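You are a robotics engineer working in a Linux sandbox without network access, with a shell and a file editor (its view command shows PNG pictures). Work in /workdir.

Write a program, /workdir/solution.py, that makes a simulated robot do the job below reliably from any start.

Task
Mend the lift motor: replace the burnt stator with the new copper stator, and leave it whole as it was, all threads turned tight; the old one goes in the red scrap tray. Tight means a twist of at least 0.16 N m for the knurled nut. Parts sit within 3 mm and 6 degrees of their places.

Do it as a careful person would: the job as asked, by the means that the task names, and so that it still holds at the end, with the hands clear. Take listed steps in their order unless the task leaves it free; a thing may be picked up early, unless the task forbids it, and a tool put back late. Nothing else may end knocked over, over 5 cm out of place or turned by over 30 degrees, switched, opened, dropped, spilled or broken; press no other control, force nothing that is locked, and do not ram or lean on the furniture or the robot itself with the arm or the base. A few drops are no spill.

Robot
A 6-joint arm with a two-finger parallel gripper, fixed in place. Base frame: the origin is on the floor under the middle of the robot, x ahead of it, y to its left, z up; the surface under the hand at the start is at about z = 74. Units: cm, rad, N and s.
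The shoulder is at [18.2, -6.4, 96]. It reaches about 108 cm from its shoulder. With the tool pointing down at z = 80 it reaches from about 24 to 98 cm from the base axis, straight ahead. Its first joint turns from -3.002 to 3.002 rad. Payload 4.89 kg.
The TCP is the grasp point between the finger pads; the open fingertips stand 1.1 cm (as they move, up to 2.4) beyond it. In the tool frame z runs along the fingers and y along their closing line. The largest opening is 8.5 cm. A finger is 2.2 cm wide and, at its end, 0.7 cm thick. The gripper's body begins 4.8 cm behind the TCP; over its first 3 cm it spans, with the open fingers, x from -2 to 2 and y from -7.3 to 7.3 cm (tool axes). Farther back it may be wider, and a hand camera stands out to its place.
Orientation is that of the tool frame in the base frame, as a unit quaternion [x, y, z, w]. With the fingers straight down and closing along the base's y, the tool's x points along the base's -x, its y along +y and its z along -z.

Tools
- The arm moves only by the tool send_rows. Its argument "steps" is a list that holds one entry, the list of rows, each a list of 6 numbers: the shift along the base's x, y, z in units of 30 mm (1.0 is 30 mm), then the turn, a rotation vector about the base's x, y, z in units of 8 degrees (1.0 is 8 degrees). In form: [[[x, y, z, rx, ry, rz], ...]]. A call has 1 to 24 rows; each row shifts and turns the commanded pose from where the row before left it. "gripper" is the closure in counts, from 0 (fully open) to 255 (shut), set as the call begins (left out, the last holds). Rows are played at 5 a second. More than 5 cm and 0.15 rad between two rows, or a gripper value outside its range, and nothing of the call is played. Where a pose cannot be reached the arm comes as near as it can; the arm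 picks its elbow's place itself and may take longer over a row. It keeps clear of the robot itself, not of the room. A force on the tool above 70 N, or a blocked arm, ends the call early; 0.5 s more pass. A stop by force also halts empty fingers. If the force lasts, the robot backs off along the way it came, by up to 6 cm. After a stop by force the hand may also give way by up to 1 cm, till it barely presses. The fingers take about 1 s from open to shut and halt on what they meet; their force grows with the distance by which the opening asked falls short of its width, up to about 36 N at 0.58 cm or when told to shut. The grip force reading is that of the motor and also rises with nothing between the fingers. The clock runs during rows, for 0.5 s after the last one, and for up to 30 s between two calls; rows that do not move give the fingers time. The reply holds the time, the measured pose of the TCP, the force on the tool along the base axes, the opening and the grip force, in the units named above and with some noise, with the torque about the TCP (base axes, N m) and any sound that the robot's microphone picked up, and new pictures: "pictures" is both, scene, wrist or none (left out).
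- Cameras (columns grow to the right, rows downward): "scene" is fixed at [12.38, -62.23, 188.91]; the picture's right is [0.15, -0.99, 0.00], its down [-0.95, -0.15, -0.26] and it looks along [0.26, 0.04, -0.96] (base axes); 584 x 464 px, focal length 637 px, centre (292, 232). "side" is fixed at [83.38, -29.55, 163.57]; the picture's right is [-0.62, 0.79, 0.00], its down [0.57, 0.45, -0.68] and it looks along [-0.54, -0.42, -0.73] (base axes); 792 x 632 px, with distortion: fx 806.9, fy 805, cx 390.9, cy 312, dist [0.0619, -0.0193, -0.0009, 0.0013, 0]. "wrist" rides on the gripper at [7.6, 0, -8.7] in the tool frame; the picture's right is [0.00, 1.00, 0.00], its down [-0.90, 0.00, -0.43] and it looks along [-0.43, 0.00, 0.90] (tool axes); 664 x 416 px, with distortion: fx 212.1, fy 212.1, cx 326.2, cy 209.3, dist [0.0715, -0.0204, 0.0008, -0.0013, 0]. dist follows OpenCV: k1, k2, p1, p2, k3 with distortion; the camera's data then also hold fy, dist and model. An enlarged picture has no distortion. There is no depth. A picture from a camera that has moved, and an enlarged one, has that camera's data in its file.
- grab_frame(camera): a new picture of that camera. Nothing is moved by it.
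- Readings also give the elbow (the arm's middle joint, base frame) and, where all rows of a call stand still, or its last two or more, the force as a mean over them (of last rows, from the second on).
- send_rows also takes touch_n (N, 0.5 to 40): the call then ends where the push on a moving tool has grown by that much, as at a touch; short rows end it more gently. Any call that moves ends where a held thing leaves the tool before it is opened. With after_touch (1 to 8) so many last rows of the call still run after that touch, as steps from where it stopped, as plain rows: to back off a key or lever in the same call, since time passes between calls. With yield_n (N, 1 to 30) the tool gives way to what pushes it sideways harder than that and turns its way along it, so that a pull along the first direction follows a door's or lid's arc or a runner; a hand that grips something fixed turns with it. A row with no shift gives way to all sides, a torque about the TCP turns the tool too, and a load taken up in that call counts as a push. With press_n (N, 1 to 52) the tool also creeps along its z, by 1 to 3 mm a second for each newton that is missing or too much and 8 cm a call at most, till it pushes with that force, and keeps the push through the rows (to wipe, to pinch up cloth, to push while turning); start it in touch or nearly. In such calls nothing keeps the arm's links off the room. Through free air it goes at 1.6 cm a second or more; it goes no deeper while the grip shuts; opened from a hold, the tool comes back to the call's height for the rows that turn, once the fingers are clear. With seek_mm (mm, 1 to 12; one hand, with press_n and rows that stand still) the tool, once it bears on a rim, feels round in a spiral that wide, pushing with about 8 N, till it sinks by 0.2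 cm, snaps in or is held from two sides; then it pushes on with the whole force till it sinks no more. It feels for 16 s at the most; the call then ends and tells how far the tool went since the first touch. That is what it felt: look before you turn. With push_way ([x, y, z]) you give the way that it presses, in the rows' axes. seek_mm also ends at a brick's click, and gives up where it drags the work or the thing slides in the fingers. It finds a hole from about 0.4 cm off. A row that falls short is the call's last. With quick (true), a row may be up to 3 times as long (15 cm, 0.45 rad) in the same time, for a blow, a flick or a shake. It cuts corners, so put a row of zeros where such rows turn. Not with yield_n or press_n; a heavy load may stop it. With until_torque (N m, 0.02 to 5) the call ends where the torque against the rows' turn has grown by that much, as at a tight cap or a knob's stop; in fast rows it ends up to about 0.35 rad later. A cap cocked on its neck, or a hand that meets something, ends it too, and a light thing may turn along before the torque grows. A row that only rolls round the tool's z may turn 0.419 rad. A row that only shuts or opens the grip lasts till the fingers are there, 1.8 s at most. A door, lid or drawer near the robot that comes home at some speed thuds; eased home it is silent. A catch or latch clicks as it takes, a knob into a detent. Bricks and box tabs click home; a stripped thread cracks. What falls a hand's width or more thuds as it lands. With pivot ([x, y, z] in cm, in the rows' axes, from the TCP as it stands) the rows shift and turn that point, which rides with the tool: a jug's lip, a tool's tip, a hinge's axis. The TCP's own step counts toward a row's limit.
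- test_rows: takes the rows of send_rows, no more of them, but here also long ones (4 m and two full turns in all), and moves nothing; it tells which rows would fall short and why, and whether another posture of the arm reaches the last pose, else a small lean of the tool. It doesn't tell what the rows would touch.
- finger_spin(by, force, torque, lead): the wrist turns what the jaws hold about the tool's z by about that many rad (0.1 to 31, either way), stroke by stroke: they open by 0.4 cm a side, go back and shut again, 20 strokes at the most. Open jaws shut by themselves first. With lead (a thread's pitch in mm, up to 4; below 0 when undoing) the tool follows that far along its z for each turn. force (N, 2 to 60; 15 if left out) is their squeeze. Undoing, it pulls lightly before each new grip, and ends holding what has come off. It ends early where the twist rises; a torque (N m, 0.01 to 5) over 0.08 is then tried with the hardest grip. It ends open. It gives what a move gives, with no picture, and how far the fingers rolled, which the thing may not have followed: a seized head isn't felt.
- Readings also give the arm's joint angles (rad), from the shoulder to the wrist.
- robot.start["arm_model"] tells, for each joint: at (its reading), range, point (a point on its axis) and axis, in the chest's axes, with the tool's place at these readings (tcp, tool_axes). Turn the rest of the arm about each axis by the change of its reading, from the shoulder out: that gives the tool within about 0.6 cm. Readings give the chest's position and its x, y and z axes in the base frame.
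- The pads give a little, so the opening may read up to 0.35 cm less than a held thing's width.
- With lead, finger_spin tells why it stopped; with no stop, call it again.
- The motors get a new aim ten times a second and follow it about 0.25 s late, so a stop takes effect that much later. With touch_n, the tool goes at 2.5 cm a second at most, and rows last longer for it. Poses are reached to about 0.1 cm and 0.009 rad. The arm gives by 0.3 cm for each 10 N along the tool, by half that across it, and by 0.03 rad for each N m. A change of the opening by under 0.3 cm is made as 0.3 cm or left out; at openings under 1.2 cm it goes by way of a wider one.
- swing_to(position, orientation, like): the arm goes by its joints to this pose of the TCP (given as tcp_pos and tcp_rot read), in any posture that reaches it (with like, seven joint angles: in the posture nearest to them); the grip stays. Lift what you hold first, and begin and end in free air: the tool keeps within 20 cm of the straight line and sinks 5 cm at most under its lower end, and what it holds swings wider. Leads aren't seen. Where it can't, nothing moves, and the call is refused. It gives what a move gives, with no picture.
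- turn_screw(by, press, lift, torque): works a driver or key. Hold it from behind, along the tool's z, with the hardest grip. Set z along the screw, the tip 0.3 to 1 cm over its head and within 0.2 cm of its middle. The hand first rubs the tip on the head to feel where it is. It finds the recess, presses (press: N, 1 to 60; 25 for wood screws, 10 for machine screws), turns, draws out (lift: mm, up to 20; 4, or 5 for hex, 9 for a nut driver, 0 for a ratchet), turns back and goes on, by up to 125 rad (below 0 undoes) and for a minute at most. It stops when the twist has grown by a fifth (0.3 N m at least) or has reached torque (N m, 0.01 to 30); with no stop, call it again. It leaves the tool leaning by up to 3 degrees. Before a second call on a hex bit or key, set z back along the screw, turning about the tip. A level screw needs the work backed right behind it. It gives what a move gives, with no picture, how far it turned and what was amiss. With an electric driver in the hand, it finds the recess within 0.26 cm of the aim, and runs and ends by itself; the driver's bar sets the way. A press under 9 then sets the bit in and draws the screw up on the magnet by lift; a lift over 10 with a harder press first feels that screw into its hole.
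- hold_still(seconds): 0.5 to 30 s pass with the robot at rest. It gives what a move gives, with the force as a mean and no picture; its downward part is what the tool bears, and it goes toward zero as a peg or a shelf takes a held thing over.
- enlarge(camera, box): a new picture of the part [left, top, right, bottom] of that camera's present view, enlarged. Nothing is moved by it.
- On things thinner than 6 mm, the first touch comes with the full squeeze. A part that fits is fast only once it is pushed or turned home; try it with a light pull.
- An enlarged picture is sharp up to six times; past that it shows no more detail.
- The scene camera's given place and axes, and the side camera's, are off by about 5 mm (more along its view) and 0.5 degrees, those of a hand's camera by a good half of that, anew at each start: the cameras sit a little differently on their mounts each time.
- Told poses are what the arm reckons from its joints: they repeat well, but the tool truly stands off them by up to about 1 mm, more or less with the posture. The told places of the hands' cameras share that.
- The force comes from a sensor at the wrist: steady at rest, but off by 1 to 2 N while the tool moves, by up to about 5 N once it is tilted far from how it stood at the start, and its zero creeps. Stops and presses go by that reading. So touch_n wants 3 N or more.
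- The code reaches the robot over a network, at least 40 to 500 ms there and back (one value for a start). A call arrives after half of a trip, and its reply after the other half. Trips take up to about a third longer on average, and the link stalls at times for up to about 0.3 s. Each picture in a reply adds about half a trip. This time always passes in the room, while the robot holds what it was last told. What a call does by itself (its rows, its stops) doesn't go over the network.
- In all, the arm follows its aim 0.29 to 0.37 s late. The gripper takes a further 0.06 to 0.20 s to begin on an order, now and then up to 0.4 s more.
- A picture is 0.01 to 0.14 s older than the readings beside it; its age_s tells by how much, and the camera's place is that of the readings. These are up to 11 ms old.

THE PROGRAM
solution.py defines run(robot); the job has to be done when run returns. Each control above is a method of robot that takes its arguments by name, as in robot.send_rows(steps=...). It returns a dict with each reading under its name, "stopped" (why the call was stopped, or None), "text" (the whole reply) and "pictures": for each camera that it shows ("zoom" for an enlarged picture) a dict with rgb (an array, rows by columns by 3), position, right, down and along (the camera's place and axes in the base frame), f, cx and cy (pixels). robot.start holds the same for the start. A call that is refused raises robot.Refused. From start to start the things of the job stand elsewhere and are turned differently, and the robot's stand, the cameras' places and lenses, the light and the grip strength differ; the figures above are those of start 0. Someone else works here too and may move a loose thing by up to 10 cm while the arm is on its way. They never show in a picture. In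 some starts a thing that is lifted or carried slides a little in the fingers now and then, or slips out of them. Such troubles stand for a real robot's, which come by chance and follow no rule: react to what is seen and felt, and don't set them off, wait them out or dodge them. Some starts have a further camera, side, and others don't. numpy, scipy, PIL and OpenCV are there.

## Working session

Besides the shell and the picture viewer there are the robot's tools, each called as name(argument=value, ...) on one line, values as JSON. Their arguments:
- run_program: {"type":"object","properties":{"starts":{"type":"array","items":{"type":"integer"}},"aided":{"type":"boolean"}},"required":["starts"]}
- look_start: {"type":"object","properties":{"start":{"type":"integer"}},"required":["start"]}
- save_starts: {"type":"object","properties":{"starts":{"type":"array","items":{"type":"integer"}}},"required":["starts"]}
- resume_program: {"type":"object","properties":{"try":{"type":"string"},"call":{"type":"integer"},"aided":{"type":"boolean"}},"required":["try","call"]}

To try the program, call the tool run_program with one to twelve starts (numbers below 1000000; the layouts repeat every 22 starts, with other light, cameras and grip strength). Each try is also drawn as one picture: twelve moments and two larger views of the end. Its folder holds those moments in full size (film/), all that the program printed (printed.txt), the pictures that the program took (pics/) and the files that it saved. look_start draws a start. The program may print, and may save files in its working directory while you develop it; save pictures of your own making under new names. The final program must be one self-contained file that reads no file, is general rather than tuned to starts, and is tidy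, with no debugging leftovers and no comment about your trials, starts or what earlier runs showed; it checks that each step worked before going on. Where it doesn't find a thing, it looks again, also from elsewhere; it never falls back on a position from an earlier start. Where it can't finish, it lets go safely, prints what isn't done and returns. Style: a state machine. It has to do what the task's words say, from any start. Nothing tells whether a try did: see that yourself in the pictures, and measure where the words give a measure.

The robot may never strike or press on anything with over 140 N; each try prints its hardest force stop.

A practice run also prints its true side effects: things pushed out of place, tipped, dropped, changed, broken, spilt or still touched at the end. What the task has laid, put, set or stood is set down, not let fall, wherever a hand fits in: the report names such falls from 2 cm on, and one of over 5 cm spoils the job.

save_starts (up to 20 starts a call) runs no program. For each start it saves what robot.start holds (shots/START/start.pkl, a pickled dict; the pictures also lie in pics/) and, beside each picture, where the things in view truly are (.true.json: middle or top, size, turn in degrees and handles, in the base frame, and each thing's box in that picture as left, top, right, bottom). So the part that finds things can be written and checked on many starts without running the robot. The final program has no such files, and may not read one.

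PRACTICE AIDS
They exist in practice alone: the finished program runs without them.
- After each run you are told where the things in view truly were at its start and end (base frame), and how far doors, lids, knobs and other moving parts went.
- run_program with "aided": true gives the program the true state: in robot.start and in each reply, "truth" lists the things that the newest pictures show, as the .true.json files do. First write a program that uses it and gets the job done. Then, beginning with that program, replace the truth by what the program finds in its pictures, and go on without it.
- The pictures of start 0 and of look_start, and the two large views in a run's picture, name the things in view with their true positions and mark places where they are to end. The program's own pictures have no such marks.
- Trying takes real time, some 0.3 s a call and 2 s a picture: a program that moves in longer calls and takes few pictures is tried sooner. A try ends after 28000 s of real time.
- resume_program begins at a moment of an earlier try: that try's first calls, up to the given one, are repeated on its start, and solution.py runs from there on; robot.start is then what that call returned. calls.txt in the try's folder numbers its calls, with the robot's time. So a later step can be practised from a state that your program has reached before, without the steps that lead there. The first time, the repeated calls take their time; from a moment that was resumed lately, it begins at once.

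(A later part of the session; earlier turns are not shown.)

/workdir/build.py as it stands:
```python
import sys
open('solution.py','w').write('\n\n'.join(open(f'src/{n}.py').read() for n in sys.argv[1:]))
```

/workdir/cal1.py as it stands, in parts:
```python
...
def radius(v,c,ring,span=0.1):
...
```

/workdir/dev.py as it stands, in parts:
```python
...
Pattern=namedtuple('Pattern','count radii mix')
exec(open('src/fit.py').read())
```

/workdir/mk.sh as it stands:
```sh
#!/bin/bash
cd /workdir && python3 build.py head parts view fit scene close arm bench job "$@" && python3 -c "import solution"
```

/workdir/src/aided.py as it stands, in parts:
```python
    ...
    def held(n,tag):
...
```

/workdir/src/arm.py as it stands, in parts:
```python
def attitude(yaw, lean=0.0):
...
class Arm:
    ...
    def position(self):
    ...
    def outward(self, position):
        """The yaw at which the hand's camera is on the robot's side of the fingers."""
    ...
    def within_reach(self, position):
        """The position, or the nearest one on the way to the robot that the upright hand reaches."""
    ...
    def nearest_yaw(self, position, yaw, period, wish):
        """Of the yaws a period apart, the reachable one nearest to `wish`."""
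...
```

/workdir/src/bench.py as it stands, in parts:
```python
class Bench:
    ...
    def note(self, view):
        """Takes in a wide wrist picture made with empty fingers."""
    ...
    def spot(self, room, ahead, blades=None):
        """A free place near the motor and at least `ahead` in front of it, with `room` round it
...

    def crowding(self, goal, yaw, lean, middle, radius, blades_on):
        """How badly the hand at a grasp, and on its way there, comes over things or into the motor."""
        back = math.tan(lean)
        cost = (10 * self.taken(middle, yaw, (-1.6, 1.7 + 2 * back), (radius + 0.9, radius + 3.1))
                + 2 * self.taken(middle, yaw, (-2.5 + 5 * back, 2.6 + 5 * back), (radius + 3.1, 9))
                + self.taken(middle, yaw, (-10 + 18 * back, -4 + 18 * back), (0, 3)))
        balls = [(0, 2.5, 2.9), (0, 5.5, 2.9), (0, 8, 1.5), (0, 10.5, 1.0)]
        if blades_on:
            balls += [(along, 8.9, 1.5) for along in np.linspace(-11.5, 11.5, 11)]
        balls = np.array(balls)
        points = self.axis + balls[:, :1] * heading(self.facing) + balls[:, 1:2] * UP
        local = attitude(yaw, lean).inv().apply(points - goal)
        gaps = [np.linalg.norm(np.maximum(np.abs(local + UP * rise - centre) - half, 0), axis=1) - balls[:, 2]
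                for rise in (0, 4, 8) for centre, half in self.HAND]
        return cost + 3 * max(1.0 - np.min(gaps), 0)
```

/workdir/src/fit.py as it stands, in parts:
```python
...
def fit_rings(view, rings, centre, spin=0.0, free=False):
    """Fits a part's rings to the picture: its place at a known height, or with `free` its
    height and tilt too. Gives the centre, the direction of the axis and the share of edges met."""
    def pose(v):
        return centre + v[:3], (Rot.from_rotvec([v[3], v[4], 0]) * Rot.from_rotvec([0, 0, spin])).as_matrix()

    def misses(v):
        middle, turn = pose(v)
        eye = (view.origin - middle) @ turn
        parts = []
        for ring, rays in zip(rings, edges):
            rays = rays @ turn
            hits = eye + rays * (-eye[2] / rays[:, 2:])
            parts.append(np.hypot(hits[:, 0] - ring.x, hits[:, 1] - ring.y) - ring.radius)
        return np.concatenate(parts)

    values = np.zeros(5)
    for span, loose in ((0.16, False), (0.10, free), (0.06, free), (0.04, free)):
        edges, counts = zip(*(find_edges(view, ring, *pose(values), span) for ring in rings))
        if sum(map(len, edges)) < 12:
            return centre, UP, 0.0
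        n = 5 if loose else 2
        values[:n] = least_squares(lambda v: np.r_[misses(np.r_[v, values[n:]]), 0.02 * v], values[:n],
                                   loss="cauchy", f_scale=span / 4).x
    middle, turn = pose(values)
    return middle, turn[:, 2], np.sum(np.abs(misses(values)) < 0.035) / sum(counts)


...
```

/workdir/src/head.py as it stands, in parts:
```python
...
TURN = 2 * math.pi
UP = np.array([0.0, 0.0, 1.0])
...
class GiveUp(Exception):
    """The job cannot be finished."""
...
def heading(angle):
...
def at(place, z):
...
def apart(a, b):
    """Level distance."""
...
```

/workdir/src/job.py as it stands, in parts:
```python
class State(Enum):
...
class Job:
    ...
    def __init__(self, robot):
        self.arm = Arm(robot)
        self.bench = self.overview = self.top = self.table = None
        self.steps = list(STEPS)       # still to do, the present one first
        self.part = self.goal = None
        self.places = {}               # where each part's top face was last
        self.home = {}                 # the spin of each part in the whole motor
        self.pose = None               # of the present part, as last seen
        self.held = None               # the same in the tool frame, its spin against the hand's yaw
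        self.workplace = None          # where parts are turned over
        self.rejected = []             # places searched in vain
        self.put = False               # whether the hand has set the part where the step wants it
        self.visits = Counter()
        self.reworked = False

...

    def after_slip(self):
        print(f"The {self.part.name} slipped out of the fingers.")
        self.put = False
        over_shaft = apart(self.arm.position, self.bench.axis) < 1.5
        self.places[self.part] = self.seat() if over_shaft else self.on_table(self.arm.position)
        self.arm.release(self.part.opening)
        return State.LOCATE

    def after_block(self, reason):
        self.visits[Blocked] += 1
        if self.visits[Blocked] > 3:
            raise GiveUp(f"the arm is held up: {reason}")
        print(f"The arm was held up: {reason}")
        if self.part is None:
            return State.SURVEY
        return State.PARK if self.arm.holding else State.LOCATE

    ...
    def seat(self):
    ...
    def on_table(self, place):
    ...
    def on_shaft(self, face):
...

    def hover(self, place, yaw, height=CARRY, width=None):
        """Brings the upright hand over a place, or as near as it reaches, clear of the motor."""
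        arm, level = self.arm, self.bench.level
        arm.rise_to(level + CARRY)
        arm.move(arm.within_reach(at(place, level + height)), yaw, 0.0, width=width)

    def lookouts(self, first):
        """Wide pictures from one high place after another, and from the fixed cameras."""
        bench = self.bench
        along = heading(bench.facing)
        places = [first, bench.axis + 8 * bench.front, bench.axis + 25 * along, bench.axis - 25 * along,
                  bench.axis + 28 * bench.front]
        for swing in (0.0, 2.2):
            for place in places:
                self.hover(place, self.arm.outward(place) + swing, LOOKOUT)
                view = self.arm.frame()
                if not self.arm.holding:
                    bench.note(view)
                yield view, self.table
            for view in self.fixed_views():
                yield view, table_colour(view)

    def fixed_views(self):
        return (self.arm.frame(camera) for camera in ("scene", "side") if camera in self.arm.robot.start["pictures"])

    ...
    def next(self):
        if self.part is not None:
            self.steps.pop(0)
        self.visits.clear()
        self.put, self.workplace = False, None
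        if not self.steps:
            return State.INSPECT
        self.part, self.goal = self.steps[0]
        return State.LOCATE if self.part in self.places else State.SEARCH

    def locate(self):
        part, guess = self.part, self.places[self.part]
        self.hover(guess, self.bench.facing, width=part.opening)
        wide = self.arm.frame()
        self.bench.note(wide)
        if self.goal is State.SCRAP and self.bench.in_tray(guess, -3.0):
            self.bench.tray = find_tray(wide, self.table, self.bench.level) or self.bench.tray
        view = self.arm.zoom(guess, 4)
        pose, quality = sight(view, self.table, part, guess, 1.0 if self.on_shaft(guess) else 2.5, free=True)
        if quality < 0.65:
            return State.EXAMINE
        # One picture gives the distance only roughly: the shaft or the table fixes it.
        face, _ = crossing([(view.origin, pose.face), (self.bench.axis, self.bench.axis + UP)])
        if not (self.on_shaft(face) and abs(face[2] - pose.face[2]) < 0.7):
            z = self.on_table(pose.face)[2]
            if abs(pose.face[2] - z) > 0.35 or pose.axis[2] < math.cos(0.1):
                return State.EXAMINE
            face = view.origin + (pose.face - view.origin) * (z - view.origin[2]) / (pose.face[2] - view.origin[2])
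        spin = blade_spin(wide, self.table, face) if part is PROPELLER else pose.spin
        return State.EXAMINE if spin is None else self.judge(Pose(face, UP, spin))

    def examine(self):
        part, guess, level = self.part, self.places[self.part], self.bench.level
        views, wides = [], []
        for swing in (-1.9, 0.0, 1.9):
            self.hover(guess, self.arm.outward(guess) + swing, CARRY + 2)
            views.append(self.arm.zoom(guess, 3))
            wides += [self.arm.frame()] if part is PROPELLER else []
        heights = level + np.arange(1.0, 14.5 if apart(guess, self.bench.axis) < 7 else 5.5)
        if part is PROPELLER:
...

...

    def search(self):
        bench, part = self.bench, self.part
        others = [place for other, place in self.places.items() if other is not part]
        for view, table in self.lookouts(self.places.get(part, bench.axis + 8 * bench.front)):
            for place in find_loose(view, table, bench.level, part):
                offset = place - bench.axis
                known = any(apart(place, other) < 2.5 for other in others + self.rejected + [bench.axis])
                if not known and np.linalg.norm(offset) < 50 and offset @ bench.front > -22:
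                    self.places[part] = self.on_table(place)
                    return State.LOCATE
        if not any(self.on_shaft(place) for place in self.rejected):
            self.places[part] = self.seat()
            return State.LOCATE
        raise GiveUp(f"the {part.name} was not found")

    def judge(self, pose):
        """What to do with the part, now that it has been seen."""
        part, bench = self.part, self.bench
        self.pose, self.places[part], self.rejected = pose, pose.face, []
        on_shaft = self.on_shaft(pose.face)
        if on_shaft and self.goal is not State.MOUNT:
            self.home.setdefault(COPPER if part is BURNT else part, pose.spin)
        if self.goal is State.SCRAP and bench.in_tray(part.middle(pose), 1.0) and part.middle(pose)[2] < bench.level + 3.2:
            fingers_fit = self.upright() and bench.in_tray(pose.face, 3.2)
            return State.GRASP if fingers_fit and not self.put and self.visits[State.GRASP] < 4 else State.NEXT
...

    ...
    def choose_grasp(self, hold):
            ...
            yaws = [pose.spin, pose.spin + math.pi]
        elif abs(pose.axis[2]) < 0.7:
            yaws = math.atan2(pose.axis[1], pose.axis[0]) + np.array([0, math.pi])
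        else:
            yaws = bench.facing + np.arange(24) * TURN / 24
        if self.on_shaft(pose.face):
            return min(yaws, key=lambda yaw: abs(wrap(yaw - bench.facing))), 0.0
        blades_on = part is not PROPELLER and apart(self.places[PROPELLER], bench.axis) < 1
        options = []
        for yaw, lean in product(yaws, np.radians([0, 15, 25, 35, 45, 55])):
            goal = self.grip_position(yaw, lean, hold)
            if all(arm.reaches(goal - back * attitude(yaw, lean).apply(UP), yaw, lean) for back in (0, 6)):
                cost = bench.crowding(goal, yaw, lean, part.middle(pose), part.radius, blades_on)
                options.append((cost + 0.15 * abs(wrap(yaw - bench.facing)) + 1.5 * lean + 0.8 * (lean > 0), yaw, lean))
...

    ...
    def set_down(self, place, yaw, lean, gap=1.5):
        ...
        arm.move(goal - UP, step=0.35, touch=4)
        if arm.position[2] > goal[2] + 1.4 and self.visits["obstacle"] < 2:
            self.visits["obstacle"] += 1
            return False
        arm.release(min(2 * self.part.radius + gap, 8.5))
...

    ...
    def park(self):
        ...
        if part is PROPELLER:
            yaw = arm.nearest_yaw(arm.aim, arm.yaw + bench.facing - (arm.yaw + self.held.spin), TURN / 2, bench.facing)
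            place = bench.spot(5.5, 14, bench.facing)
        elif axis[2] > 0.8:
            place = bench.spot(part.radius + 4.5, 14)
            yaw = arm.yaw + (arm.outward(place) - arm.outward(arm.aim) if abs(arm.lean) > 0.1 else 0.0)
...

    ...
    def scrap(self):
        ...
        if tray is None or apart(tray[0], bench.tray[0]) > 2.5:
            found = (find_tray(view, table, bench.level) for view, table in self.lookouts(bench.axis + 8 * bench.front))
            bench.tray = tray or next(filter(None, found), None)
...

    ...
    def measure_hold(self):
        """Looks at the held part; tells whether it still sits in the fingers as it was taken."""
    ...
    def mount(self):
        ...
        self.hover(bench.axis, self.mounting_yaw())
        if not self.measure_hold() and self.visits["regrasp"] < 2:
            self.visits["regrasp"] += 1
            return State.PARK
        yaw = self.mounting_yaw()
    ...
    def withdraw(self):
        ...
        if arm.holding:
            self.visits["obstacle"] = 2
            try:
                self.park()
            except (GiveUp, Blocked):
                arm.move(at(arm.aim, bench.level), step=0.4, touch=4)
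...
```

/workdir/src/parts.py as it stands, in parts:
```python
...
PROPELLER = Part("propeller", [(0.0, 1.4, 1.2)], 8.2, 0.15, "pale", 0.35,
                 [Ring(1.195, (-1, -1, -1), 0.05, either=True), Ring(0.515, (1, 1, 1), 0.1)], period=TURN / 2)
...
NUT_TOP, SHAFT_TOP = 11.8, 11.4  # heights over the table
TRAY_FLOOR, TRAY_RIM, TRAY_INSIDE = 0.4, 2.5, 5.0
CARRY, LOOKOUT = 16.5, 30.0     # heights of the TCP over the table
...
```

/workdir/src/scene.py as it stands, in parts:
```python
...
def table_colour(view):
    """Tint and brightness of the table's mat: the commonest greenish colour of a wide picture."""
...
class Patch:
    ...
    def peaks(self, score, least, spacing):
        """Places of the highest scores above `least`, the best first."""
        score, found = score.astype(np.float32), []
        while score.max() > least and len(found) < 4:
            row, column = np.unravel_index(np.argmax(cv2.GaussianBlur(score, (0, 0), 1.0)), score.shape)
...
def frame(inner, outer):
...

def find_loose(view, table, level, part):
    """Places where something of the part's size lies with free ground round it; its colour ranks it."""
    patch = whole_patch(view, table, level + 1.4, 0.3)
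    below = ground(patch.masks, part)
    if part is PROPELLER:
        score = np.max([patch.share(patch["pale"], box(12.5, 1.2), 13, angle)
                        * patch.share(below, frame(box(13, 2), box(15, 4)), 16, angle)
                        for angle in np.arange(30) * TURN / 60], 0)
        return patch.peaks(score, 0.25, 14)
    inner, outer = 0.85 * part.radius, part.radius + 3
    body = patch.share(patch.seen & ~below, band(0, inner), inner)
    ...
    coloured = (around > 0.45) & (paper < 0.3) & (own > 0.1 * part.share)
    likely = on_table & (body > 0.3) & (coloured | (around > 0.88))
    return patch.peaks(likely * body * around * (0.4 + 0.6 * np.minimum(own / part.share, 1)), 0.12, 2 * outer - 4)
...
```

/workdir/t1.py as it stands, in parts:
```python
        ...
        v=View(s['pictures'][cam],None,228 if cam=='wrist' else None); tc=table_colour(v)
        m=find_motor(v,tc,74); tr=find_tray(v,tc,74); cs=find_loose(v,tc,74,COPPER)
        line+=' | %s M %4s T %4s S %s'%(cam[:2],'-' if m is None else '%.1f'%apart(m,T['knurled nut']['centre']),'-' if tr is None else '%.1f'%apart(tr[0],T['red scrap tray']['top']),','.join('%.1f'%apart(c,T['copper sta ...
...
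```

View /workdir/start0/pics/000_side.png

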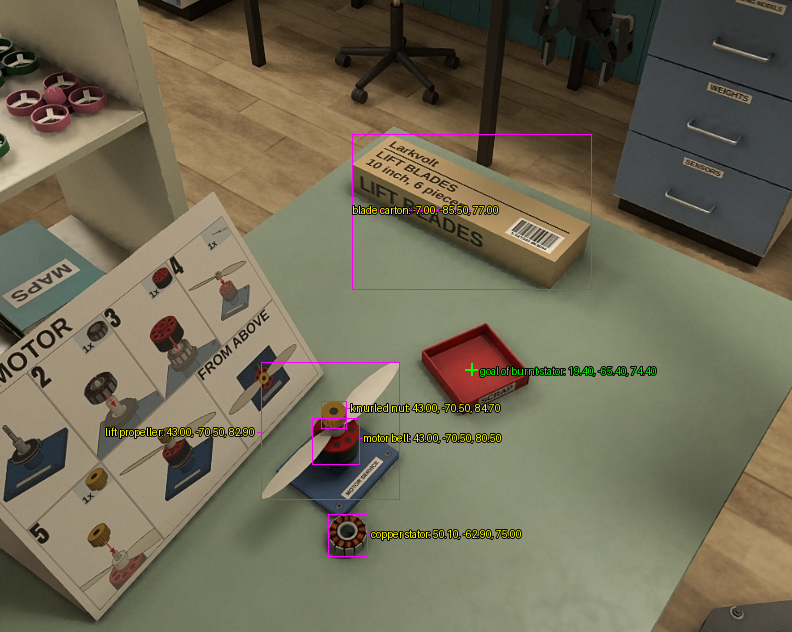

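```bash
cd /workdir && cp -r src src_v1 && python3 - <<'EOF'
import re
def sub(path, old, new, count=1):
    s=open(path).read()
    assert s.count(old)>=1, (path, old[:60])
    assert count!=1 or s.count(old)==1, (path, 'multi', old[:60])
    open(path,'w').write(s.replace(old,new))

# bounded free fit
sub('src/fit.py','''                                   loss="cauchy", f_scale=span / 4).x
''','''                                   loss="cauchy", f_scale=span / 4).x
        if abs(values[2]) > 3.0 or math.hypot(*values[3:]) > 0.6:
            return centre, UP, 0.0
''')
# search
sub('src/scene.py','len(found) < 4','len(found) < 8')
sub('src/scene.py','''def find_loose(view, table, level, part):
    """Places where something of the part's size lies with free ground round it; its colour ranks it."""''',
'''def find_loose(view, table, level, part, by_colour):
    """Places where something of the part's size lies on free ground; `by_colour`, only those that show its colour."""''')
sub('src/scene.py','''        return patch.peaks(score, 0.25, 14)''','''        return patch.peaks(score, 0.25 if by_colour else 0.15, 14)''')
sub('src/scene.py','''    likely = on_table & (body > 0.3) & (coloured | (around > 0.88))''','''    likely = on_table & (body > 0.3) & (coloured if by_colour else around > 0.8)''')

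sub('src/bench.py','''    def crowding(self, goal, yaw, lean, middle, radius, blades_on):
        """How badly the hand at a grasp, and on its way there, comes over things or into the motor."""''',
'''    def crowding(self, goal, yaw, lean, middle, radius, balls):
        """How badly the hand at a grasp, and on its way there, comes over things or into the `balls`."""''')
sub('src/bench.py','''        balls = [(0, 2.5, 2.9), (0, 5.5, 2.9), (0, 8, 1.5), (0, 10.5, 1.0)]
        if blades_on:
            balls += [(along, 8.9, 1.5) for along in np.linspace(-11.5, 11.5, 11)]
        balls = np.array(balls)
        points = self.axis + balls[:, :1] * heading(self.facing) + balls[:, 1:2] * UP
        local = attitude(yaw, lean).inv().apply(points - goal)
        gaps = [np.linalg.norm(np.maximum(np.abs(local + UP * rise - centre) - half, 0), axis=1) - balls[:, 2]
''','''        local = attitude(yaw, lean).inv().apply(balls[:, :3] - goal)
        gaps = [np.linalg.norm(np.maximum(np.abs(local + UP * rise - centre) - half, 0), axis=1) - balls[:, 3]
''')

J='src/job.py'
sub(J,'''        self.visits = Counter()
''','''        self.visits = Counter()        # of each state in the present step
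        self.setbacks = Counter()      # of each kind in the present step
''')
sub(J,'''        self.visits[Blocked] += 1
        if self.visits[Blocked] > 3:
            raise''','''        if not self.may_retry("blocked", 3):
            raise''')
sub(J,'''    def after_slip(self):''','''    def may_retry(self, setback, times):
        self.setbacks[setback] += 1
        return self.setbacks[setback] <= times

    def after_slip(self):''')
sub(J,'''        self.visits.clear()
''','''        self.visits.clear()
        self.setbacks.clear()
''')
sub(J,'''        if arm.position[2] > goal[2] + 1.4 and self.visits["obstacle"] < 2:
            self.visits["obstacle"] += 1
            return False''','''        if arm.position[2] > goal[2] + 1.4 and self.may_retry("obstacle", 2):
            return False''')
sub(J,'''        if not self.measure_hold() and self.visits["regrasp"] < 2:
            self.visits["regrasp"] += 1
            return State.PARK''','''        if not self.measure_hold() and self.may_retry("askew", 2):
            return State.PARK''')
sub(J,'''            self.visits["obstacle"] = 2
            try:
                self.park()
''','''            try:
                while self.park() is State.PARK:
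                    pass
''')
s=open(J).read()
a=s.index('    def lookouts(self, first):'); b=s.index('    def fixed_views(self):')
s=s[:a]+'''    def obstacles(self):
        """The motor's column and the other parts as balls: middle and radius."""
        bench = self.bench
        balls = [np.r_[bench.axis + z * UP, radius] for z, radius in COLUMN]
        for part, face in self.places.items():
            if part is not self.part:
                span = np.linspace(-11.5, 11.5, 11) if part is PROPELLER else [0.0]
                middle = face - UP * part.thickness / 2
                balls += [np.r_[middle + along * heading(bench.facing), max(part.radius, 1.5)] for along in span]
        return np.array(balls)

    def lookouts(self, last=None):
        """Wide pictures with the table's colour in them: from over the place `last`, from the fixed
        cameras and from all round the motor; then all that again with the hand turned."""
        bench, along = self.bench, heading(self.bench.facing)
        for swing in (0.0, 1.9):
            if last is not None:
                yield self.look_down(last, swing), self.table
            for view in self.fixed_views():
                yield view, table_colour(view)
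            for offset in (8 * bench.front, 25 * along, -25 * along, 28 * bench.front):
                yield self.look_down(bench.axis + offset, swing), self.table

    def look_down(self, place, swing):
        self.hover(place, self.arm.outward(place) + swing, LOOKOUT)
        view = self.arm.frame()
        if not self.arm.holding:
            self.bench.note(view)
        return view

'''+s[b:]
a=s.index('    def search(self):'); b=s.index('    def judge(self, pose):')
s=s[:a]+'''    def search(self):
        bench, part, balls = self.bench, self.part, self.obstacles()
        for view, place in self.candidates():
            way = (place - view.origin) / np.linalg.norm(place - view.origin)
            known = np.any(np.linalg.norm(np.cross(balls[:, :3] - view.origin, way), axis=1) < balls[:, 3] + 0.3)
            tried = any(apart(place, other) < 2.5 for other in self.rejected)
            if not known and not tried and apart(place, bench.axis) < 50 and (place - bench.axis) @ bench.front > -22:
                self.places[part] = self.on_table(place)
                return State.LOCATE
        if not any(self.on_shaft(place) for place in self.rejected):
            self.places[part] = self.seat()
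            return State.LOCATE
        raise GiveUp(f"the {part.name} was not found")

    def candidates(self):
        """Where pictures show the part's colour, and after those, where they show anything of its size."""
        level, pictures = self.bench.level, []
        for view, table in self.lookouts(self.last_seen):
            pictures.append((view, table))
            yield from ((view, place) for place in find_loose(view, table, level, self.part, True))
        for view, table in pictures:
            yield from ((view, place) for place in find_loose(view, table, level, self.part, False))

'''+s[b:]
s=s.replace('self.lookouts(self.last_seen)','self.lookouts(self.rejected[0] if self.rejected else None)')
open(J,'w').write(s)
sub(J,'self.lookouts(bench.axis + 8 * bench.front))','self.lookouts())')
sub(J,'''        blades_on = part is not PROPELLER and apart(self.places[PROPELLER], bench.axis) < 1
        options = []
''','''        balls, options = self.obstacles(), []
''')
sub(J,'part.radius, blades_on)','part.radius, balls)')
sub(J,'''        if part is PROPELLER:
            yaws = [pose.spin, pose.spin + math.pi]
        elif abs(pose.axis[2]) < 0.7:
            yaws = math.atan2(pose.axis[1], pose.axis[0]) + np.array([0, math.pi])
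        else:
''','''        if abs(pose.axis[2]) < 0.7:
            yaws = math.atan2(pose.axis[1], pose.axis[0]) + np.array([0, math.pi])
        elif part.period:
            yaws = pose.spin + np.arange(round(TURN / part.period)) * part.period
        else:
''')
sub(J,'''            yaw = arm.nearest_yaw(arm.aim, arm.yaw + bench.facing - (arm.yaw + self.held.spin), TURN / 2, bench.facing)
            place = bench.spot(5.5, 14, bench.facing)
''','''            place = bench.spot(5.5, 14, bench.facing)
            yaw = arm.nearest_yaw(place, bench.facing - self.held.spin, TURN / 2, bench.facing)
''')
# far parts: camera on the outer side
sub(J,'''        self.hover(guess, self.bench.facing, width=part.opening)
''','''        self.hover(guess, self.viewing_yaw(guess), width=part.opening)
''')
sub(J,'''        for swing in (-1.9, 0.0, 1.9):
            self.hover(guess, self.arm.outward(guess) + swing, CARRY + 2)
''','''        for swing in (-1.5, 1.5, 2.7) if self.far(guess) else (-1.9, 0.0, 1.9):
            self.hover(guess, self.arm.outward(guess) + swing, CARRY + 2)
''')
sub(J,'''    def hover(self''','''    def far(self, place):
        """Whether the upright hand stops well short of a place."""
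        return apart(self.arm.within_reach(at(place, self.bench.level + CARRY)), place) > 2.5

    def viewing_yaw(self, place):
        """Over a far place the camera goes on the outer side of the hand."""
        return self.arm.outward(place) + 2.7 if self.far(place) else self.bench.facing

    def hover(self''')
sub('src/parts.py','''TRAY_FLOOR,''','''COLUMN = [(2.0, 2.0), (4.0, 2.0), (7.0, 1.0), (9.0, 1.0), (11.0, 1.0)]  # mount and shaft as balls: height, radius
TRAY_FLOOR,''')
EOF
grep -n "find_loose" src/*.py; python3 show.py 013_start5 | cut -c1-170 | head -70
```

```text
src/debug.py:39:_spy(globals(), 'find_loose', lambda a, r: (np.round(r, 1).tolist(), _tr(a[3])))
src/job.py:290:            yield from ((view, place) for place in find_loose(view, table, level, self.part, True))
src/job.py:292:            yield from ((view, place) for place in find_loose(view, table, level, self.part, False))
src/scene.py:112:def find_loose(view, table, level, part, by_colour):
> survey  t 0.0
> calibrate  t 3.5
    sight [ 53.12 -70.15  85.8 ] [0. 0.] spin 0.0 q 0.94 TRUE [53.0, -70.5, 84.7] yaw 180.0 tilt 0
       16 send_rows ['calibrate', 'g'] [53.18, -70.14, 88.21] [0.4, -0.1, 1.7] w 0.0 stopped in row 13: the force on the tool changed by as much as was ask 
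    solve_lens (array([-0.12 ,  0.197,  0.328,  0.004,  0.007,  0.002,  0.006]), array([ 52.97, -70.58,  85.79]))
    blade_spin 181.0 TRUE [53.0, -70.5, 82.9] yaw 180.0 tilt 0
    find_tray (array([ 29.4, -69.8,  75.7]), 54) {'name': 'red scrap tray', 'top': [29.3, -69.7, 74.4], 'size': [10.0, 10.0], 'yaw': 144.0}
    blade_spin 181.0 TRUE [53.0, -70.5, 82.9] yaw 180.0 tilt 0
> next  t 42.4
> locate knurled nut t 42.4
    sight [ 52.92 -70.56  85.85] [-0.6  0.7] spin 0.0 q 0.93 TRUE [53.0, -70.5, 84.7] yaw 180.0 tilt 0
    judge [ 52.97 -70.57  85.77] [0. 0. 1.] GRASP
> grasp knurled nut t 44.5
    choose_grasp [361.   0.] facing 361.0
> unscrew knurled nut t 51.6
       31 finger_spin ['unscrew', 'g'] [53.04, -70.48, 86.99] [0.0, -0.5, 0.2] w 4.52  ['fingers rolled: -13.963', 'strokes: 5']
       32 finger_spin ['unscrew', 'g'] [53.03, -70.49, 87.26] [0.1, -0.5, 0.2] w 4.41  ['fingers rolled: -12.566', 'strokes: 5']
       33 finger_spin ['unscrew', 'g'] [53.01, -70.47, 88.02] [-0.1, -0.7, -0.6] w 2.87 it has come off its thread and is still held ['fingers rolled: -12.566', 'strokes:
> park knurled nut t 253.7
    spot [-0.5 14.   0. ]
       39 send_rows ['set_down', 'park'] [52.5, -56.61, 77.19] [0.3, -1.0, 0.7] w 2.87 stopped in row 14: the force on the tool changed by as much as was ask 
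> locate knurled nut t 266.0
    sight [ 52.45 -56.7   76.1 ] [0.  0.6] spin 0.0 q 1.0 TRUE [52.5, -56.6, 75.1] yaw 166.0 tilt 0
    judge [ 52.42 -56.7   76.19] [0. 0. 1.] NEXT
> next knurled nut t 269.6
> locate propeller t 269.6
    sight [ 52.93 -70.56  83.67] [1.1 0.2] spin 0.0 q 0.94 TRUE [53.0, -70.5, 82.9] yaw 180.0 tilt 0
    blade_spin 181.0 TRUE [53.0, -70.5, 82.9] yaw 180.0 tilt 0
    judge [ 52.97 -70.57  83.59] [0. 0. 1.] GRASP
> grasp propeller t 272.8
    choose_grasp [361.   0.] facing 361.0
> park propeller t 286.0
    spot [ 1.5 23.   0. ]
       57 send_rows ['set_down', 'park'] [54.5, -47.61, 76.5] [0.1, -0.9, 0.7] w 2.41 stopped in row 15: the force on the tool changed by as much as was ask 
> locate propeller t 299.2
    sight [ 54.5  -47.72  75.44] [0.9 0.3] spin 0.0 q 0.88 TRUE [54.5, -47.6, 74.7] yaw 180.0 tilt 0
    blade_spin 181.0 TRUE [54.5, -47.6, 74.7] yaw 180.0 tilt 0
    judge [ 54.52 -47.72  75.39] [0. 0. 1.] NEXT
> next propeller t 302.2
> locate bell t 302.2
    sight [ 52.95 -70.58  81.58] [ 0.  -0.1] spin 0.15 q 0.96 TRUE [53.0, -70.5, 80.5] yaw 180.0 tilt 0
    judge [ 52.97 -70.58  81.56] [0. 0. 1.] GRASP
> grasp bell t 305.8
    choose_grasp [361.   0.] facing 361.0
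> park bell t 319.5
    spot [ 9.5 14.5  0. ]
       75 send_rows ['set_down', 'park'] [62.44, -56.12, 76.76] [0.1, -0.9, -0.1] w 5.68 stopped in row 14: the force on the tool changed by as much as was ask 
> locate bell t 332.0
    sight [ 62.49 -56.19  76.76] [-0.   0.1] spin -0.1 q 1.0 TRUE [62.5, -56.1, 75.7] yaw 180.0 tilt 0
    judge [ 62.48 -56.2   76.79] [0. 0. 1.] NEXT
> next bell t 335.7
> locate burnt stator t 335.7
    sight [ 52.91 -70.63  80.72] [0.3 0.3] spin -0.66 q 0.87 TRUE [53.0, -70.5, 79.6] yaw 180.0 tilt 0
    judge [ 52.97 -70.61  80.58] [0. 0. 1.] GRASP
> grasp burnt stator t 339.0
    choose_grasp [361.   0.] facing 361.0
> scrap burnt stator t 352.8
    find_tray (array([ 29.2, -69.9,  75.7]), 54) {'name': 'red scrap tray', 'top': [29.3, -69.7, 74.4], 'size': [10.0, 10.0], 'yaw': 144.0}
       95 send_rows ['set_down', 'scrap'] [29.27, -69.83, 76.96] [0.0, -1.1, 1.0] w 4.55 stopped in row 15: the force on the tool changed by as much as was ask 
> locate burnt stator t 368.1
    find_tray (array([ 29.4, -69.8,  75.7]), 54) {'name': 'red scrap tray', 'top': [29.3, -69.7, 74.4], 'size': [10.0, 10.0], 'yaw': 144.0}
    sight [ 29.25 -69.93  76.55] [0.3 0.1] spin -5.59 q 1.0 TRUE [29.3, -69.8, 75.4] yaw -171.0 tilt 0
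    judge [ 29.3  -69.93  76.39] [0. 0. 1.] NEXT
> next burnt stator t 371.3
> search copper stator t 371.3
    find_loose [[53.2, -72.4, 75.4], [28.9, -70.0, 75.4], [52.6, -56.8, 75.4], [64.0, -47.5, 75.4]] TRUE [73.0, -76.3, 75.0] yaw 168.0 tilt 0
> locate copper stator t 375.3
    sight [ 57.1 -47.7  94.7] [-1.5 56. ] spin 3.79 q 0.0 TRUE [73.0, -76.3, 75.0] yaw 168.0 tilt 0
> examine copper stator t 378.7
    sight [ 68.33 -45.48  94.66] [  5.7 -53.5] spin -6.78 q 0.0 TRUE [73.0, -76.3, 75.0] yaw 168.0 tilt 0
```

```bash
cd /workdir && sed -i 's/^COLUMN = .*/COLUMN = [(2.0, 2.4), (4.0, 2.4), (7.0, 1.0), (9.0, 1.0), (11.0, 1.0)]  # mount and shaft: height, radius/' src/parts.py && ./mk.sh debug && sed -i 's/cs=find_loose(v,tc,74,COPPER)/cs=find_loose(v,tc,74,COPPER,True)/' t1.py && python3 t1.py | cut -c1-170
```

```text
 0 | sc M  0.8 T  0.7 S 0.9,8.1 | si M  0.9 T  0.3 S 0.3,16.4 | wr M    - T    - S  0.8s
 1 | sc M  0.6 T  0.9 S 0.6,12.7 | si M  0.4 T  0.6 S 0.2,22.6 | wr M    - T    - S 65.2,60.8 0.9s
 2 | sc M  0.9 T  1.1 S 1.5,6.2,67.5,60.5,66.7 | si M  0.6 T  1.0 S 0.9,11.2,70.5 | wr M    - T    - S  1.0s
 3 | sc M  0.9 T  1.0 S 3.4,12.4 | si M  2.5 T  2.9 S 1.7,25.9 | wr M  0.5 T  0.2 S 12.4 0.9s
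 4 | sc M  0.3 T  0.4 S 0.5,19.9 | si M  0.5 T  1.1 S 0.2,27.8,21.7 | wr M    - T  0.5 S  0.8s
 5 | sc M  1.4 T  1.4 S 1.6,19.8 | si M  1.6 T  1.4 S 0.6,21.5,30.5,90.1 | wr M  2.2 T  0.7 S 18.1 0.9s
 6 | sc M  0.2 T  0.5 S 0.3,19.7 | si M  0.4 T  0.6 S 0.7,30.3,23.6 | wr M  0.5 T  0.1 S 21.7 0.9s
 7 | sc M  0.5 T  0.5 S 0.6,9.0,72.6,71.3 | si M  1.6 T  0.4 S 0.2,19.0,11.0 | wr M    - T    - S  0.9s
 8 | sc M  1.2 T  0.9 S 1.2,21.1 | si M  1.3 T  1.7 S 0.7,25.3 | wr M    - T  0.9 S  0.9s
 9 | sc M  0.2 T  0.4 S 0.1,13.0 | si M  1.3 T  0.5 S 0.4,7.5,58.8,54.6,53.6 | wr M  0.8 T  1.2 S 1.6,9.1 0.9s
10 | sc M  0.5 T  0.7 S 0.6,21.7 | si M  1.5 T  3.2 S 0.5 | wr M    - T    - S  0.8s
11 | sc M  0.4 T  0.3 S 8.0,1.2,59.3,7.3 | si M  1.4 T  1.3 S 1.4,7.6,46.6,43.1,45.5 | wr M    - T  0.5 S 0.2 0.8s
12 | sc M  0.8 T  1.0 S 0.9,11.1,75.0,73.8 | si M  1.1 T  5.3 S 4.8,65.6 | wr M  0.4 T  0.7 S 0.6 0.9s
13 | sc M  0.4 T  0.5 S 0.8,18.0 | si M  0.7 T  0.9 S 0.3,26.4 | wr M    - T    - S  0.8s
14 | sc M  0.8 T  1.0 S 1.0,14.5 | si M  0.6 T  0.3 S 0.5,20.1 | wr M    - T  0.6 S  0.9s
15 | sc M  0.9 T  1.1 S 1.3,14.9 | si M  1.7 T  0.6 S 0.2,27.7,81.7,87.2 | wr M    - T  0.6 S  0.8s
16 | sc M  0.3 T  0.3 S 0.3,13.8,78.3,72.4,66.9,76.4 | si M  0.5 T  0.1 S 0.2,20.7 | wr M    - T  0.1 S  0.9s
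17 | sc M  0.2 T  0.7 S 0.3,14.8,67.0,56.9,60.8,54.9 | si M  1.7 T  0.5 S 0.3,20.3,63.3,68.9 | wr M    - T  0.9 S  0.9s
18 | sc M  0.2 T  0.5 S 2.1,12.2 | si M  0.5 T  0.5 S 0.1,16.6 | wr M    - T    - S  0.9s
19 | sc M  1.4 T  1.5 S 1.7,7.4 | si M  0.2 T  0.7 S 0.2,16.2 | wr M  2.4 T  0.6 S 1.9 0.9s
20 | sc M  0.3 T  0.3 S 0.1,24.6 | si M  1.0 T  0.5 S 0.3,21.9 | wr M  1.3 T  1.4 S 30.4 0.9s
21 | sc M  0.6 T  1.0 S 0.7,28.3,85.7 | si M  1.1 T  1.2 S 0.5,35.4 | wr M    - T    - S 0.5 0.9s
```

run_program(starts=[0,2,3,5,9,11,13,18,19,20,21,14], aided=true)

```text
start 0: the program ran to its end; ended at 7 s after 9 calls; force stops 0; side effects: none; picture: runs/014_start0/film.png
truly, at the start (base frame, cm): copper stator middle [50.1, -62.9, 75.0], turned -164.0 degrees; motor bell middle [43.0, -70.5, 80.5], turned 180.0 degrees; lift propeller middle [43.0, -70.5, 82.9], turned 180.0 degrees; knurled nut middle [43.0, -70.5, 84.7], turned 180.0 degrees; red scrap tray top [19.4, -65.4, 74.4], turned 157.0 degrees; blade carton middle [-7.0, -85.5, 77.0], turned 90.0 degrees
truly, at the end (base frame, cm): copper stator middle [50.1, -62.9, 75.0], turned -164.0 degrees; motor bell middle [43.0, -70.5, 80.5], turned 180.0 degrees; lift propeller middle [43.0, -70.5, 82.9], turned 180.0 degrees; knurled nut middle [43.0, -70.5, 84.7], turned 180.0 degrees; red scrap tray top [19.4, -65.4, 74.4], turned 157.0 degrees; blade carton middle [-7.0, -85.5, 77.0], turned 90.0 degrees
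The arm was held up: out of reach
The arm was held up: out of reach
The arm was held up: out of reach
Stopped: the arm is held up: out of reach. Not done: park the knurled nut, park the propeller, park the bell, scrap the burnt stator, mount the copper stator, mount the bell, mount the propeller, mount the knurled nut.

start 2: the program ran to its end; ended at 8 s after 8 calls; force stops 0; side effects: none; picture: runs/014_start2/film.png
truly, at the start (base frame, cm): copper stator middle [44.9, -83.1, 75.0], turned 153.0 degrees; motor bell middle [38.0, -75.5, 80.5], turned 180.0 degrees; lift propeller middle [38.0, -75.5, 82.9], turned 180.0 degrees; knurled nut middle [38.0, -75.5, 84.7], turned 180.0 degrees; red scrap tray top [19.9, -71.4, 74.4], turned 146.0 degrees; blade carton middle [-12.0, -90.5, 77.0], turned 90.0 degrees
truly, at the end (base frame, cm): copper stator middle [44.9, -83.1, 75.0], turned 153.0 degrees; motor bell middle [38.0, -75.5, 80.5], turned 180.0 degrees; lift propeller middle [38.0, -75.5, 82.9], turned 180.0 degrees; knurled nut middle [38.0, -75.5, 84.7], turned 180.0 degrees; red scrap tray top [19.9, -71.4, 74.4], turned 146.0 degrees; blade carton middle [-12.0, -90.5, 77.0], turned 90.0 degrees
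The arm was held up: out of reach
The arm was held up: out of reach
The arm was held up: out of reach
Stopped: the arm is held up: out of reach. Not done: park the knurled nut, park the propeller, park the bell, scrap the burnt stator, mount the copper stator, mount the bell, mount the propeller, mount the knurled nut.

start 3: the program ran to its end; ended at 647 s after 178 calls; force stops 0; side effects: none; picture: runs/014_start3/film.png
truly, at the start (base frame, cm): copper stator middle [51.9, -63.6, 75.0], turned -51.0 degrees; motor bell middle [38.0, -65.5, 80.5], turned 180.0 degrees; lift propeller middle [38.0, -65.5, 82.9], turned 180.0 degrees; knurled nut middle [38.0, -65.5, 84.7], turned 180.0 degrees; red scrap tray top [20.0, -58.8, 74.4], turned -165.0 degrees; scrap tray middle [20.0, -58.8, 75.2], turned -165.0 degrees
truly, at the end (base frame, cm): copper stator middle [38.0, -65.5, 79.6], turned -60.0 degrees; motor bell middle [38.0, -65.5, 80.5], turned 180.0 degrees; lift propeller middle [38.0, -65.5, 82.9], turned -180.0 degrees; knurled nut middle [38.0, -65.5, 84.7], turned -64.0 degrees; burnt stator middle [19.9, -58.6, 75.4], turned 147.0 degrees; red scrap tray top [20.0, -58.8, 74.4], turned -165.0 degrees; scrap tray middle [20.0, -58.8, 75.2], turned -165.0 degrees; leaflet middle [48.9, -87.5, 87.3], turned -164.0 degrees
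The motor is mended, its nut is tight, and the burnt stator lies in the scrap tray.

start 5: the program ran to its end; ended at 786 s after 218 calls; force stops 0; side effects: none; picture: runs/014_start5/film.png
truly, at the start (base frame, cm): copper stator middle [73.0, -76.3, 75.0], turned 168.0 degrees; motor bell middle [53.0, -70.5, 80.5], turned 180.0 degrees; lift propeller middle [53.0, -70.5, 82.9], turned 180.0 degrees; knurled nut middle [53.0, -70.5, 84.7], turned 180.0 degrees; red scrap tray top [29.3, -69.7, 74.4], turned 144.0 degrees
truly, at the end (base frame, cm): copper stator middle [53.0, -70.5, 79.6], turned 150.0 degrees; motor bell middle [53.0, -70.5, 80.5], turned -180.0 degrees; lift propeller middle [52.9, -70.5, 82.9], turned -179.0 degrees; knurled nut middle [53.0, -70.5, 84.7], turned -85.0 degrees; red scrap tray top [29.3, -69.7, 74.4], turned 144.0 degrees; scrap tray middle [29.3, -69.7, 75.2], turned 144.0 degrees
The motor is mended, its nut is tight, and the burnt stator lies in the scrap tray.

start 9: the program ran to its end; ended at 697 s after 191 calls; force stops 0; side effects: none; picture: runs/014_start9/film.png
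truly, at the start (base frame, cm): copper stator middle [47.9, -80.7, 75.0], turned 7.0 degrees; motor bell middle [38.0, -70.5, 80.5], turned 180.0 degrees; lift propeller middle [38.0, -70.5, 82.9], turned 180.0 degrees; knurled nut middle [38.0, -70.5, 84.7], turned 180.0 degrees; red scrap tray top [18.6, -72.4, 74.4], turned -155.0 degrees
truly, at the end (base frame, cm): copper stator middle [38.0, -70.5, 79.6], turned 0.0 degrees; motor bell middle [38.1, -70.5, 80.5], turned -180.0 degrees; lift propeller middle [37.9, -70.5, 82.9], turned 180.0 degrees; knurled nut middle [38.0, -70.5, 84.7], turned 141.0 degrees; burnt stator middle [18.6, -72.5, 75.4], turned 159.0 degrees; red scrap tray top [18.6, -72.4, 74.4], turned -155.0 degrees; scrap tray middle [18.6, -72.4, 75.2], turned -155.0 degrees
The motor is mended, its nut is tight, and the burnt stator lies in the scrap tray.

start 11: the program ran to its end; ended at 660 s after 176 calls; force stops 0; side effects: none; picture: runs/014_start11/film.png
truly, at the start (base frame, cm): copper stator middle [34.2, -70.4, 75.0], turned -35.0 degrees; motor bell middle [43.0, -70.5, 80.5], turned 180.0 degrees; lift propeller middle [43.0, -70.5, 82.9], turned 180.0 degrees; knurled nut middle [43.0, -70.5, 84.7], turned 180.0 degrees; red scrap tray top [21.0, -76.7, 74.4], turned 157.0 degrees
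truly, at the end (base frame, cm): copper stator middle [43.0, -70.5, 79.6], turned -30.0 degrees; motor bell middle [43.1, -70.5, 80.5], turned 180.0 degrees; lift propeller middle [43.1, -70.5, 82.9], turned -180.0 degrees; knurled nut middle [43.0, -70.5, 84.7], turned 170.0 degrees; burnt stator middle [20.9, -76.8, 75.4], turned -159.0 degrees; red scrap tray top [21.0, -76.7, 74.4], turned 157.0 degrees; scrap tray middle [21.0, -76.7, 75.2], turned 157.0 degrees
The motor is mended, its nut is tight, and the burnt stator lies in the scrap tray.

start 13: the program ran to its end; ended at 689 s after 190 calls; force stops 0; side effects: none; picture: runs/014_start13/film.png
truly, at the start (base frame, cm): copper stator middle [58.4, -77.8, 75.0], turned 116.0 degrees; motor bell middle [38.0, -80.5, 80.5], turned 180.0 degrees; lift propeller middle [38.0, -80.5, 82.9], turned 180.0 degrees; knurled nut middle [38.0, -80.5, 84.7], turned 180.0 degrees; red scrap tray top [16.9, -72.9, 74.4], turned -144.0 degrees; scrap tray middle [16.9, -72.9, 75.2], turned -144.0 degrees
truly, at the end (base frame, cm): copper stator middle [38.0, -80.5, 79.6], turned 90.0 degrees; motor bell middle [38.0, -80.6, 80.5], turned -180.0 degrees; lift propeller middle [38.0, -80.5, 82.9], turned 179.0 degrees; knurled nut middle [38.0, -80.5, 84.7], turned 151.0 degrees; burnt stator middle [16.9, -72.8, 75.4], turned 171.0 degrees; red scrap tray top [16.9, -72.9, 74.4], turned -144.0 degrees; scrap tray middle [16.9, -72.9, 75.2], turned -144.0 degrees
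The motor is mended, its nut is tight, and the burnt stator lies in the scrap tray.

start 18: the program ran to its end; ended at 699 s after 216 calls; force stops 0; side effects: none; picture: runs/014_start18/film.png
truly, at the start (base frame, cm): copper stator middle [58.9, -65.1, 75.0], turned -159.0 degrees; motor bell middle [48.0, -65.5, 80.5], turned 180.0 degrees; lift propeller middle [48.0, -65.5, 82.9], turned 180.0 degrees; knurled nut middle [48.0, -65.5, 84.7], turned 180.0 degrees; red scrap tray top [28.6, -59.0, 74.4], turned 170.0 degrees; blade carton middle [-2.0, -80.5, 77.0], turned 90.0 degrees; scrap tray middle [28.6, -59.0, 75.2], turned 170.0 degrees
truly, at the end (base frame, cm): copper stator middle [48.0, -65.5, 79.6], turned -150.0 degrees; motor bell middle [48.0, -65.5, 80.5], turned 180.0 degrees; lift propeller middle [47.9, -65.5, 82.9], turned -180.0 degrees; knurled nut middle [48.0, -65.5, 84.7], turned 164.0 degrees; burnt stator middle [28.7, -59.2, 75.4], turned -147.0 degrees; red scrap tray top [28.6, -59.0, 74.4], turned 170.0 degrees; scrap tray middle [28.6, -59.0, 75.2], turned 170.0 degrees
The bell slipped out of the fingers.
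The bell slipped out of the fingers.
The motor is mended, its nut is tight, and the burnt stator lies in the scrap tray.

start 19: the program ran to its end; ended at 678 s after 178 calls; force stops 0; side effects: none; picture: runs/014_start19/film.png
truly, at the start (base frame, cm): copper stator middle [68.8, 54.6, 75.0], turned 60.0 degrees; motor bell middle [65.5, 43.0, 80.5], turned -90.0 degrees; lift propeller middle [65.5, 43.0, 82.9], turned -90.0 degrees; knurled nut middle [65.5, 43.0, 84.7], turned -90.0 degrees; red scrap tray top [64.6, 28.6, 74.4], turned -58.0 degrees; blade carton middle [80.5, -7.0, 77.0], turned -180.0 degrees; scrap tray middle [64.6, 28.6, 75.2], turned -58.0 degrees
truly, at the end (base frame, cm): copper stator middle [65.5, 43.0, 79.6], turned 60.0 degrees; motor bell middle [65.5, 43.1, 80.5], turned -90.0 degrees; lift propeller middle [65.5, 43.0, 82.9], turned -90.0 degrees; knurled nut middle [65.5, 43.0, 84.7], turned -99.0 degrees; burnt stator middle [64.7, 28.8, 75.4], turned -105.0 degrees; red scrap tray top [64.7, 28.6, 74.4], turned -58.0 degrees; scrap tray middle [64.7, 28.6, 75.2], turned -58.0 degrees
The motor is mended, its nut is tight, and the burnt stator lies in the scrap tray.

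start 20: the program ran to its end; ended at 636 s after 192 calls; force stops 0; side effects: none; picture: runs/014_start20/film.png
truly, at the start (base frame, cm): copper stator middle [62.9, -46.2, 75.0], turned -128.0 degrees; motor bell middle [53.0, -65.5, 80.5], turned 180.0 degrees; lift propeller middle [53.0, -65.5, 82.9], turned 180.0 degrees; knurled nut middle [53.0, -65.5, 84.7], turned 180.0 degrees; red scrap tray top [37.2, -71.3, 74.4], turned -165.0 degrees
truly, at the end (base frame, cm): copper stator middle [53.0, -65.5, 79.6], turned -120.0 degrees; motor bell middle [53.0, -65.5, 80.5], turned 180.0 degrees; lift propeller middle [53.0, -65.5, 82.9], turned -180.0 degrees; knurled nut middle [53.0, -65.5, 84.7], turned 135.0 degrees; burnt stator middle [37.2, -71.3, 75.4], turned 153.0 degrees; red scrap tray top [37.2, -71.3, 74.4], turned -165.0 degrees; scrap tray middle [37.2, -71.3, 75.2], turned -165.0 degrees
The motor is mended, its nut is tight, and the burnt stator lies in the scrap tray.

start 21: the program ran to its end; ended at 657 s after 178 calls; force stops 0; side effects: none; picture: runs/014_start21/film.png
truly, at the start (base frame, cm): copper stator middle [65.5, -44.5, 75.0], turned -161.0 degrees; motor bell middle [53.0, -65.5, 80.5], turned 180.0 degrees; lift propeller middle [53.0, -65.5, 82.9], turned 180.0 degrees; knurled nut middle [53.0, -65.5, 84.7], turned 180.0 degrees; red scrap tray top [39.0, -66.1, 74.4], turned 172.0 degrees
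truly, at the end (base frame, cm): copper stator middle [53.0, -65.5, 79.6], turned -150.0 degrees; motor bell middle [53.0, -65.5, 80.5], turned 180.0 degrees; lift propeller middle [53.0, -65.5, 82.9], turned -180.0 degrees; knurled nut middle [53.0, -65.5, 84.7], turned -38.0 degrees; burnt stator middle [39.1, -66.2, 75.4], turned -147.0 degrees; red scrap tray top [39.0, -66.1, 74.4], turned 172.0 degrees; scrap tray middle [39.0, -66.1, 75.2], turned 172.0 degrees
The motor is mended, its nut is tight, and the burnt stator lies in the scrap tray.

start 14: the program ran to its end; ended at 410 s after 129 calls; force stops 0; side effects: none; picture: runs/014_start14/film.png
truly, at the start (base frame, cm): copper stator middle [70.5, -62.8, 75.0], turned -104.0 degrees; motor bell middle [58.0, -65.5, 80.5], turned 180.0 degrees; lift propeller middle [58.0, -65.5, 82.9], turned 180.0 degrees; knurled nut middle [58.0, -65.5, 84.7], turned 180.0 degrees; red scrap tray top [36.8, -61.8, 74.4], turned -144.0 degrees; scrap tray middle [36.8, -61.8, 75.2], turned -144.0 degrees
truly, at the end (base frame, cm): copper stator middle [70.5, -62.8, 75.0], turned -104.0 degrees; motor bell middle [83.4, -42.6, 75.7], turned -97.0 degrees; lift propeller middle [59.0, -42.4, 74.7], turned 179.0 degrees; knurled nut middle [58.4, -51.4, 75.1], turned 179.0 degrees; burnt stator middle [58.0, -65.5, 79.6], turned -180.0 degrees; red scrap tray top [35.3, -62.8, 74.4], turned -156.0 degrees; scrap tray middle [35.3, -62.8, 75.2], turned -156.0 degrees; leaflet middle [67.0, -83.3, 87.3], turned -180.0 degrees
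The bell slipped out of the fingers.
The arm was held up: out of reach
The arm was held up: out of reach
The arm was held up: out of reach
Stopped: the arm is held up: out of reach. Not done: park the bell, scrap the burnt stator, mount the copper stator, mount the bell, mount the propeller, mount the knurled nut.
```

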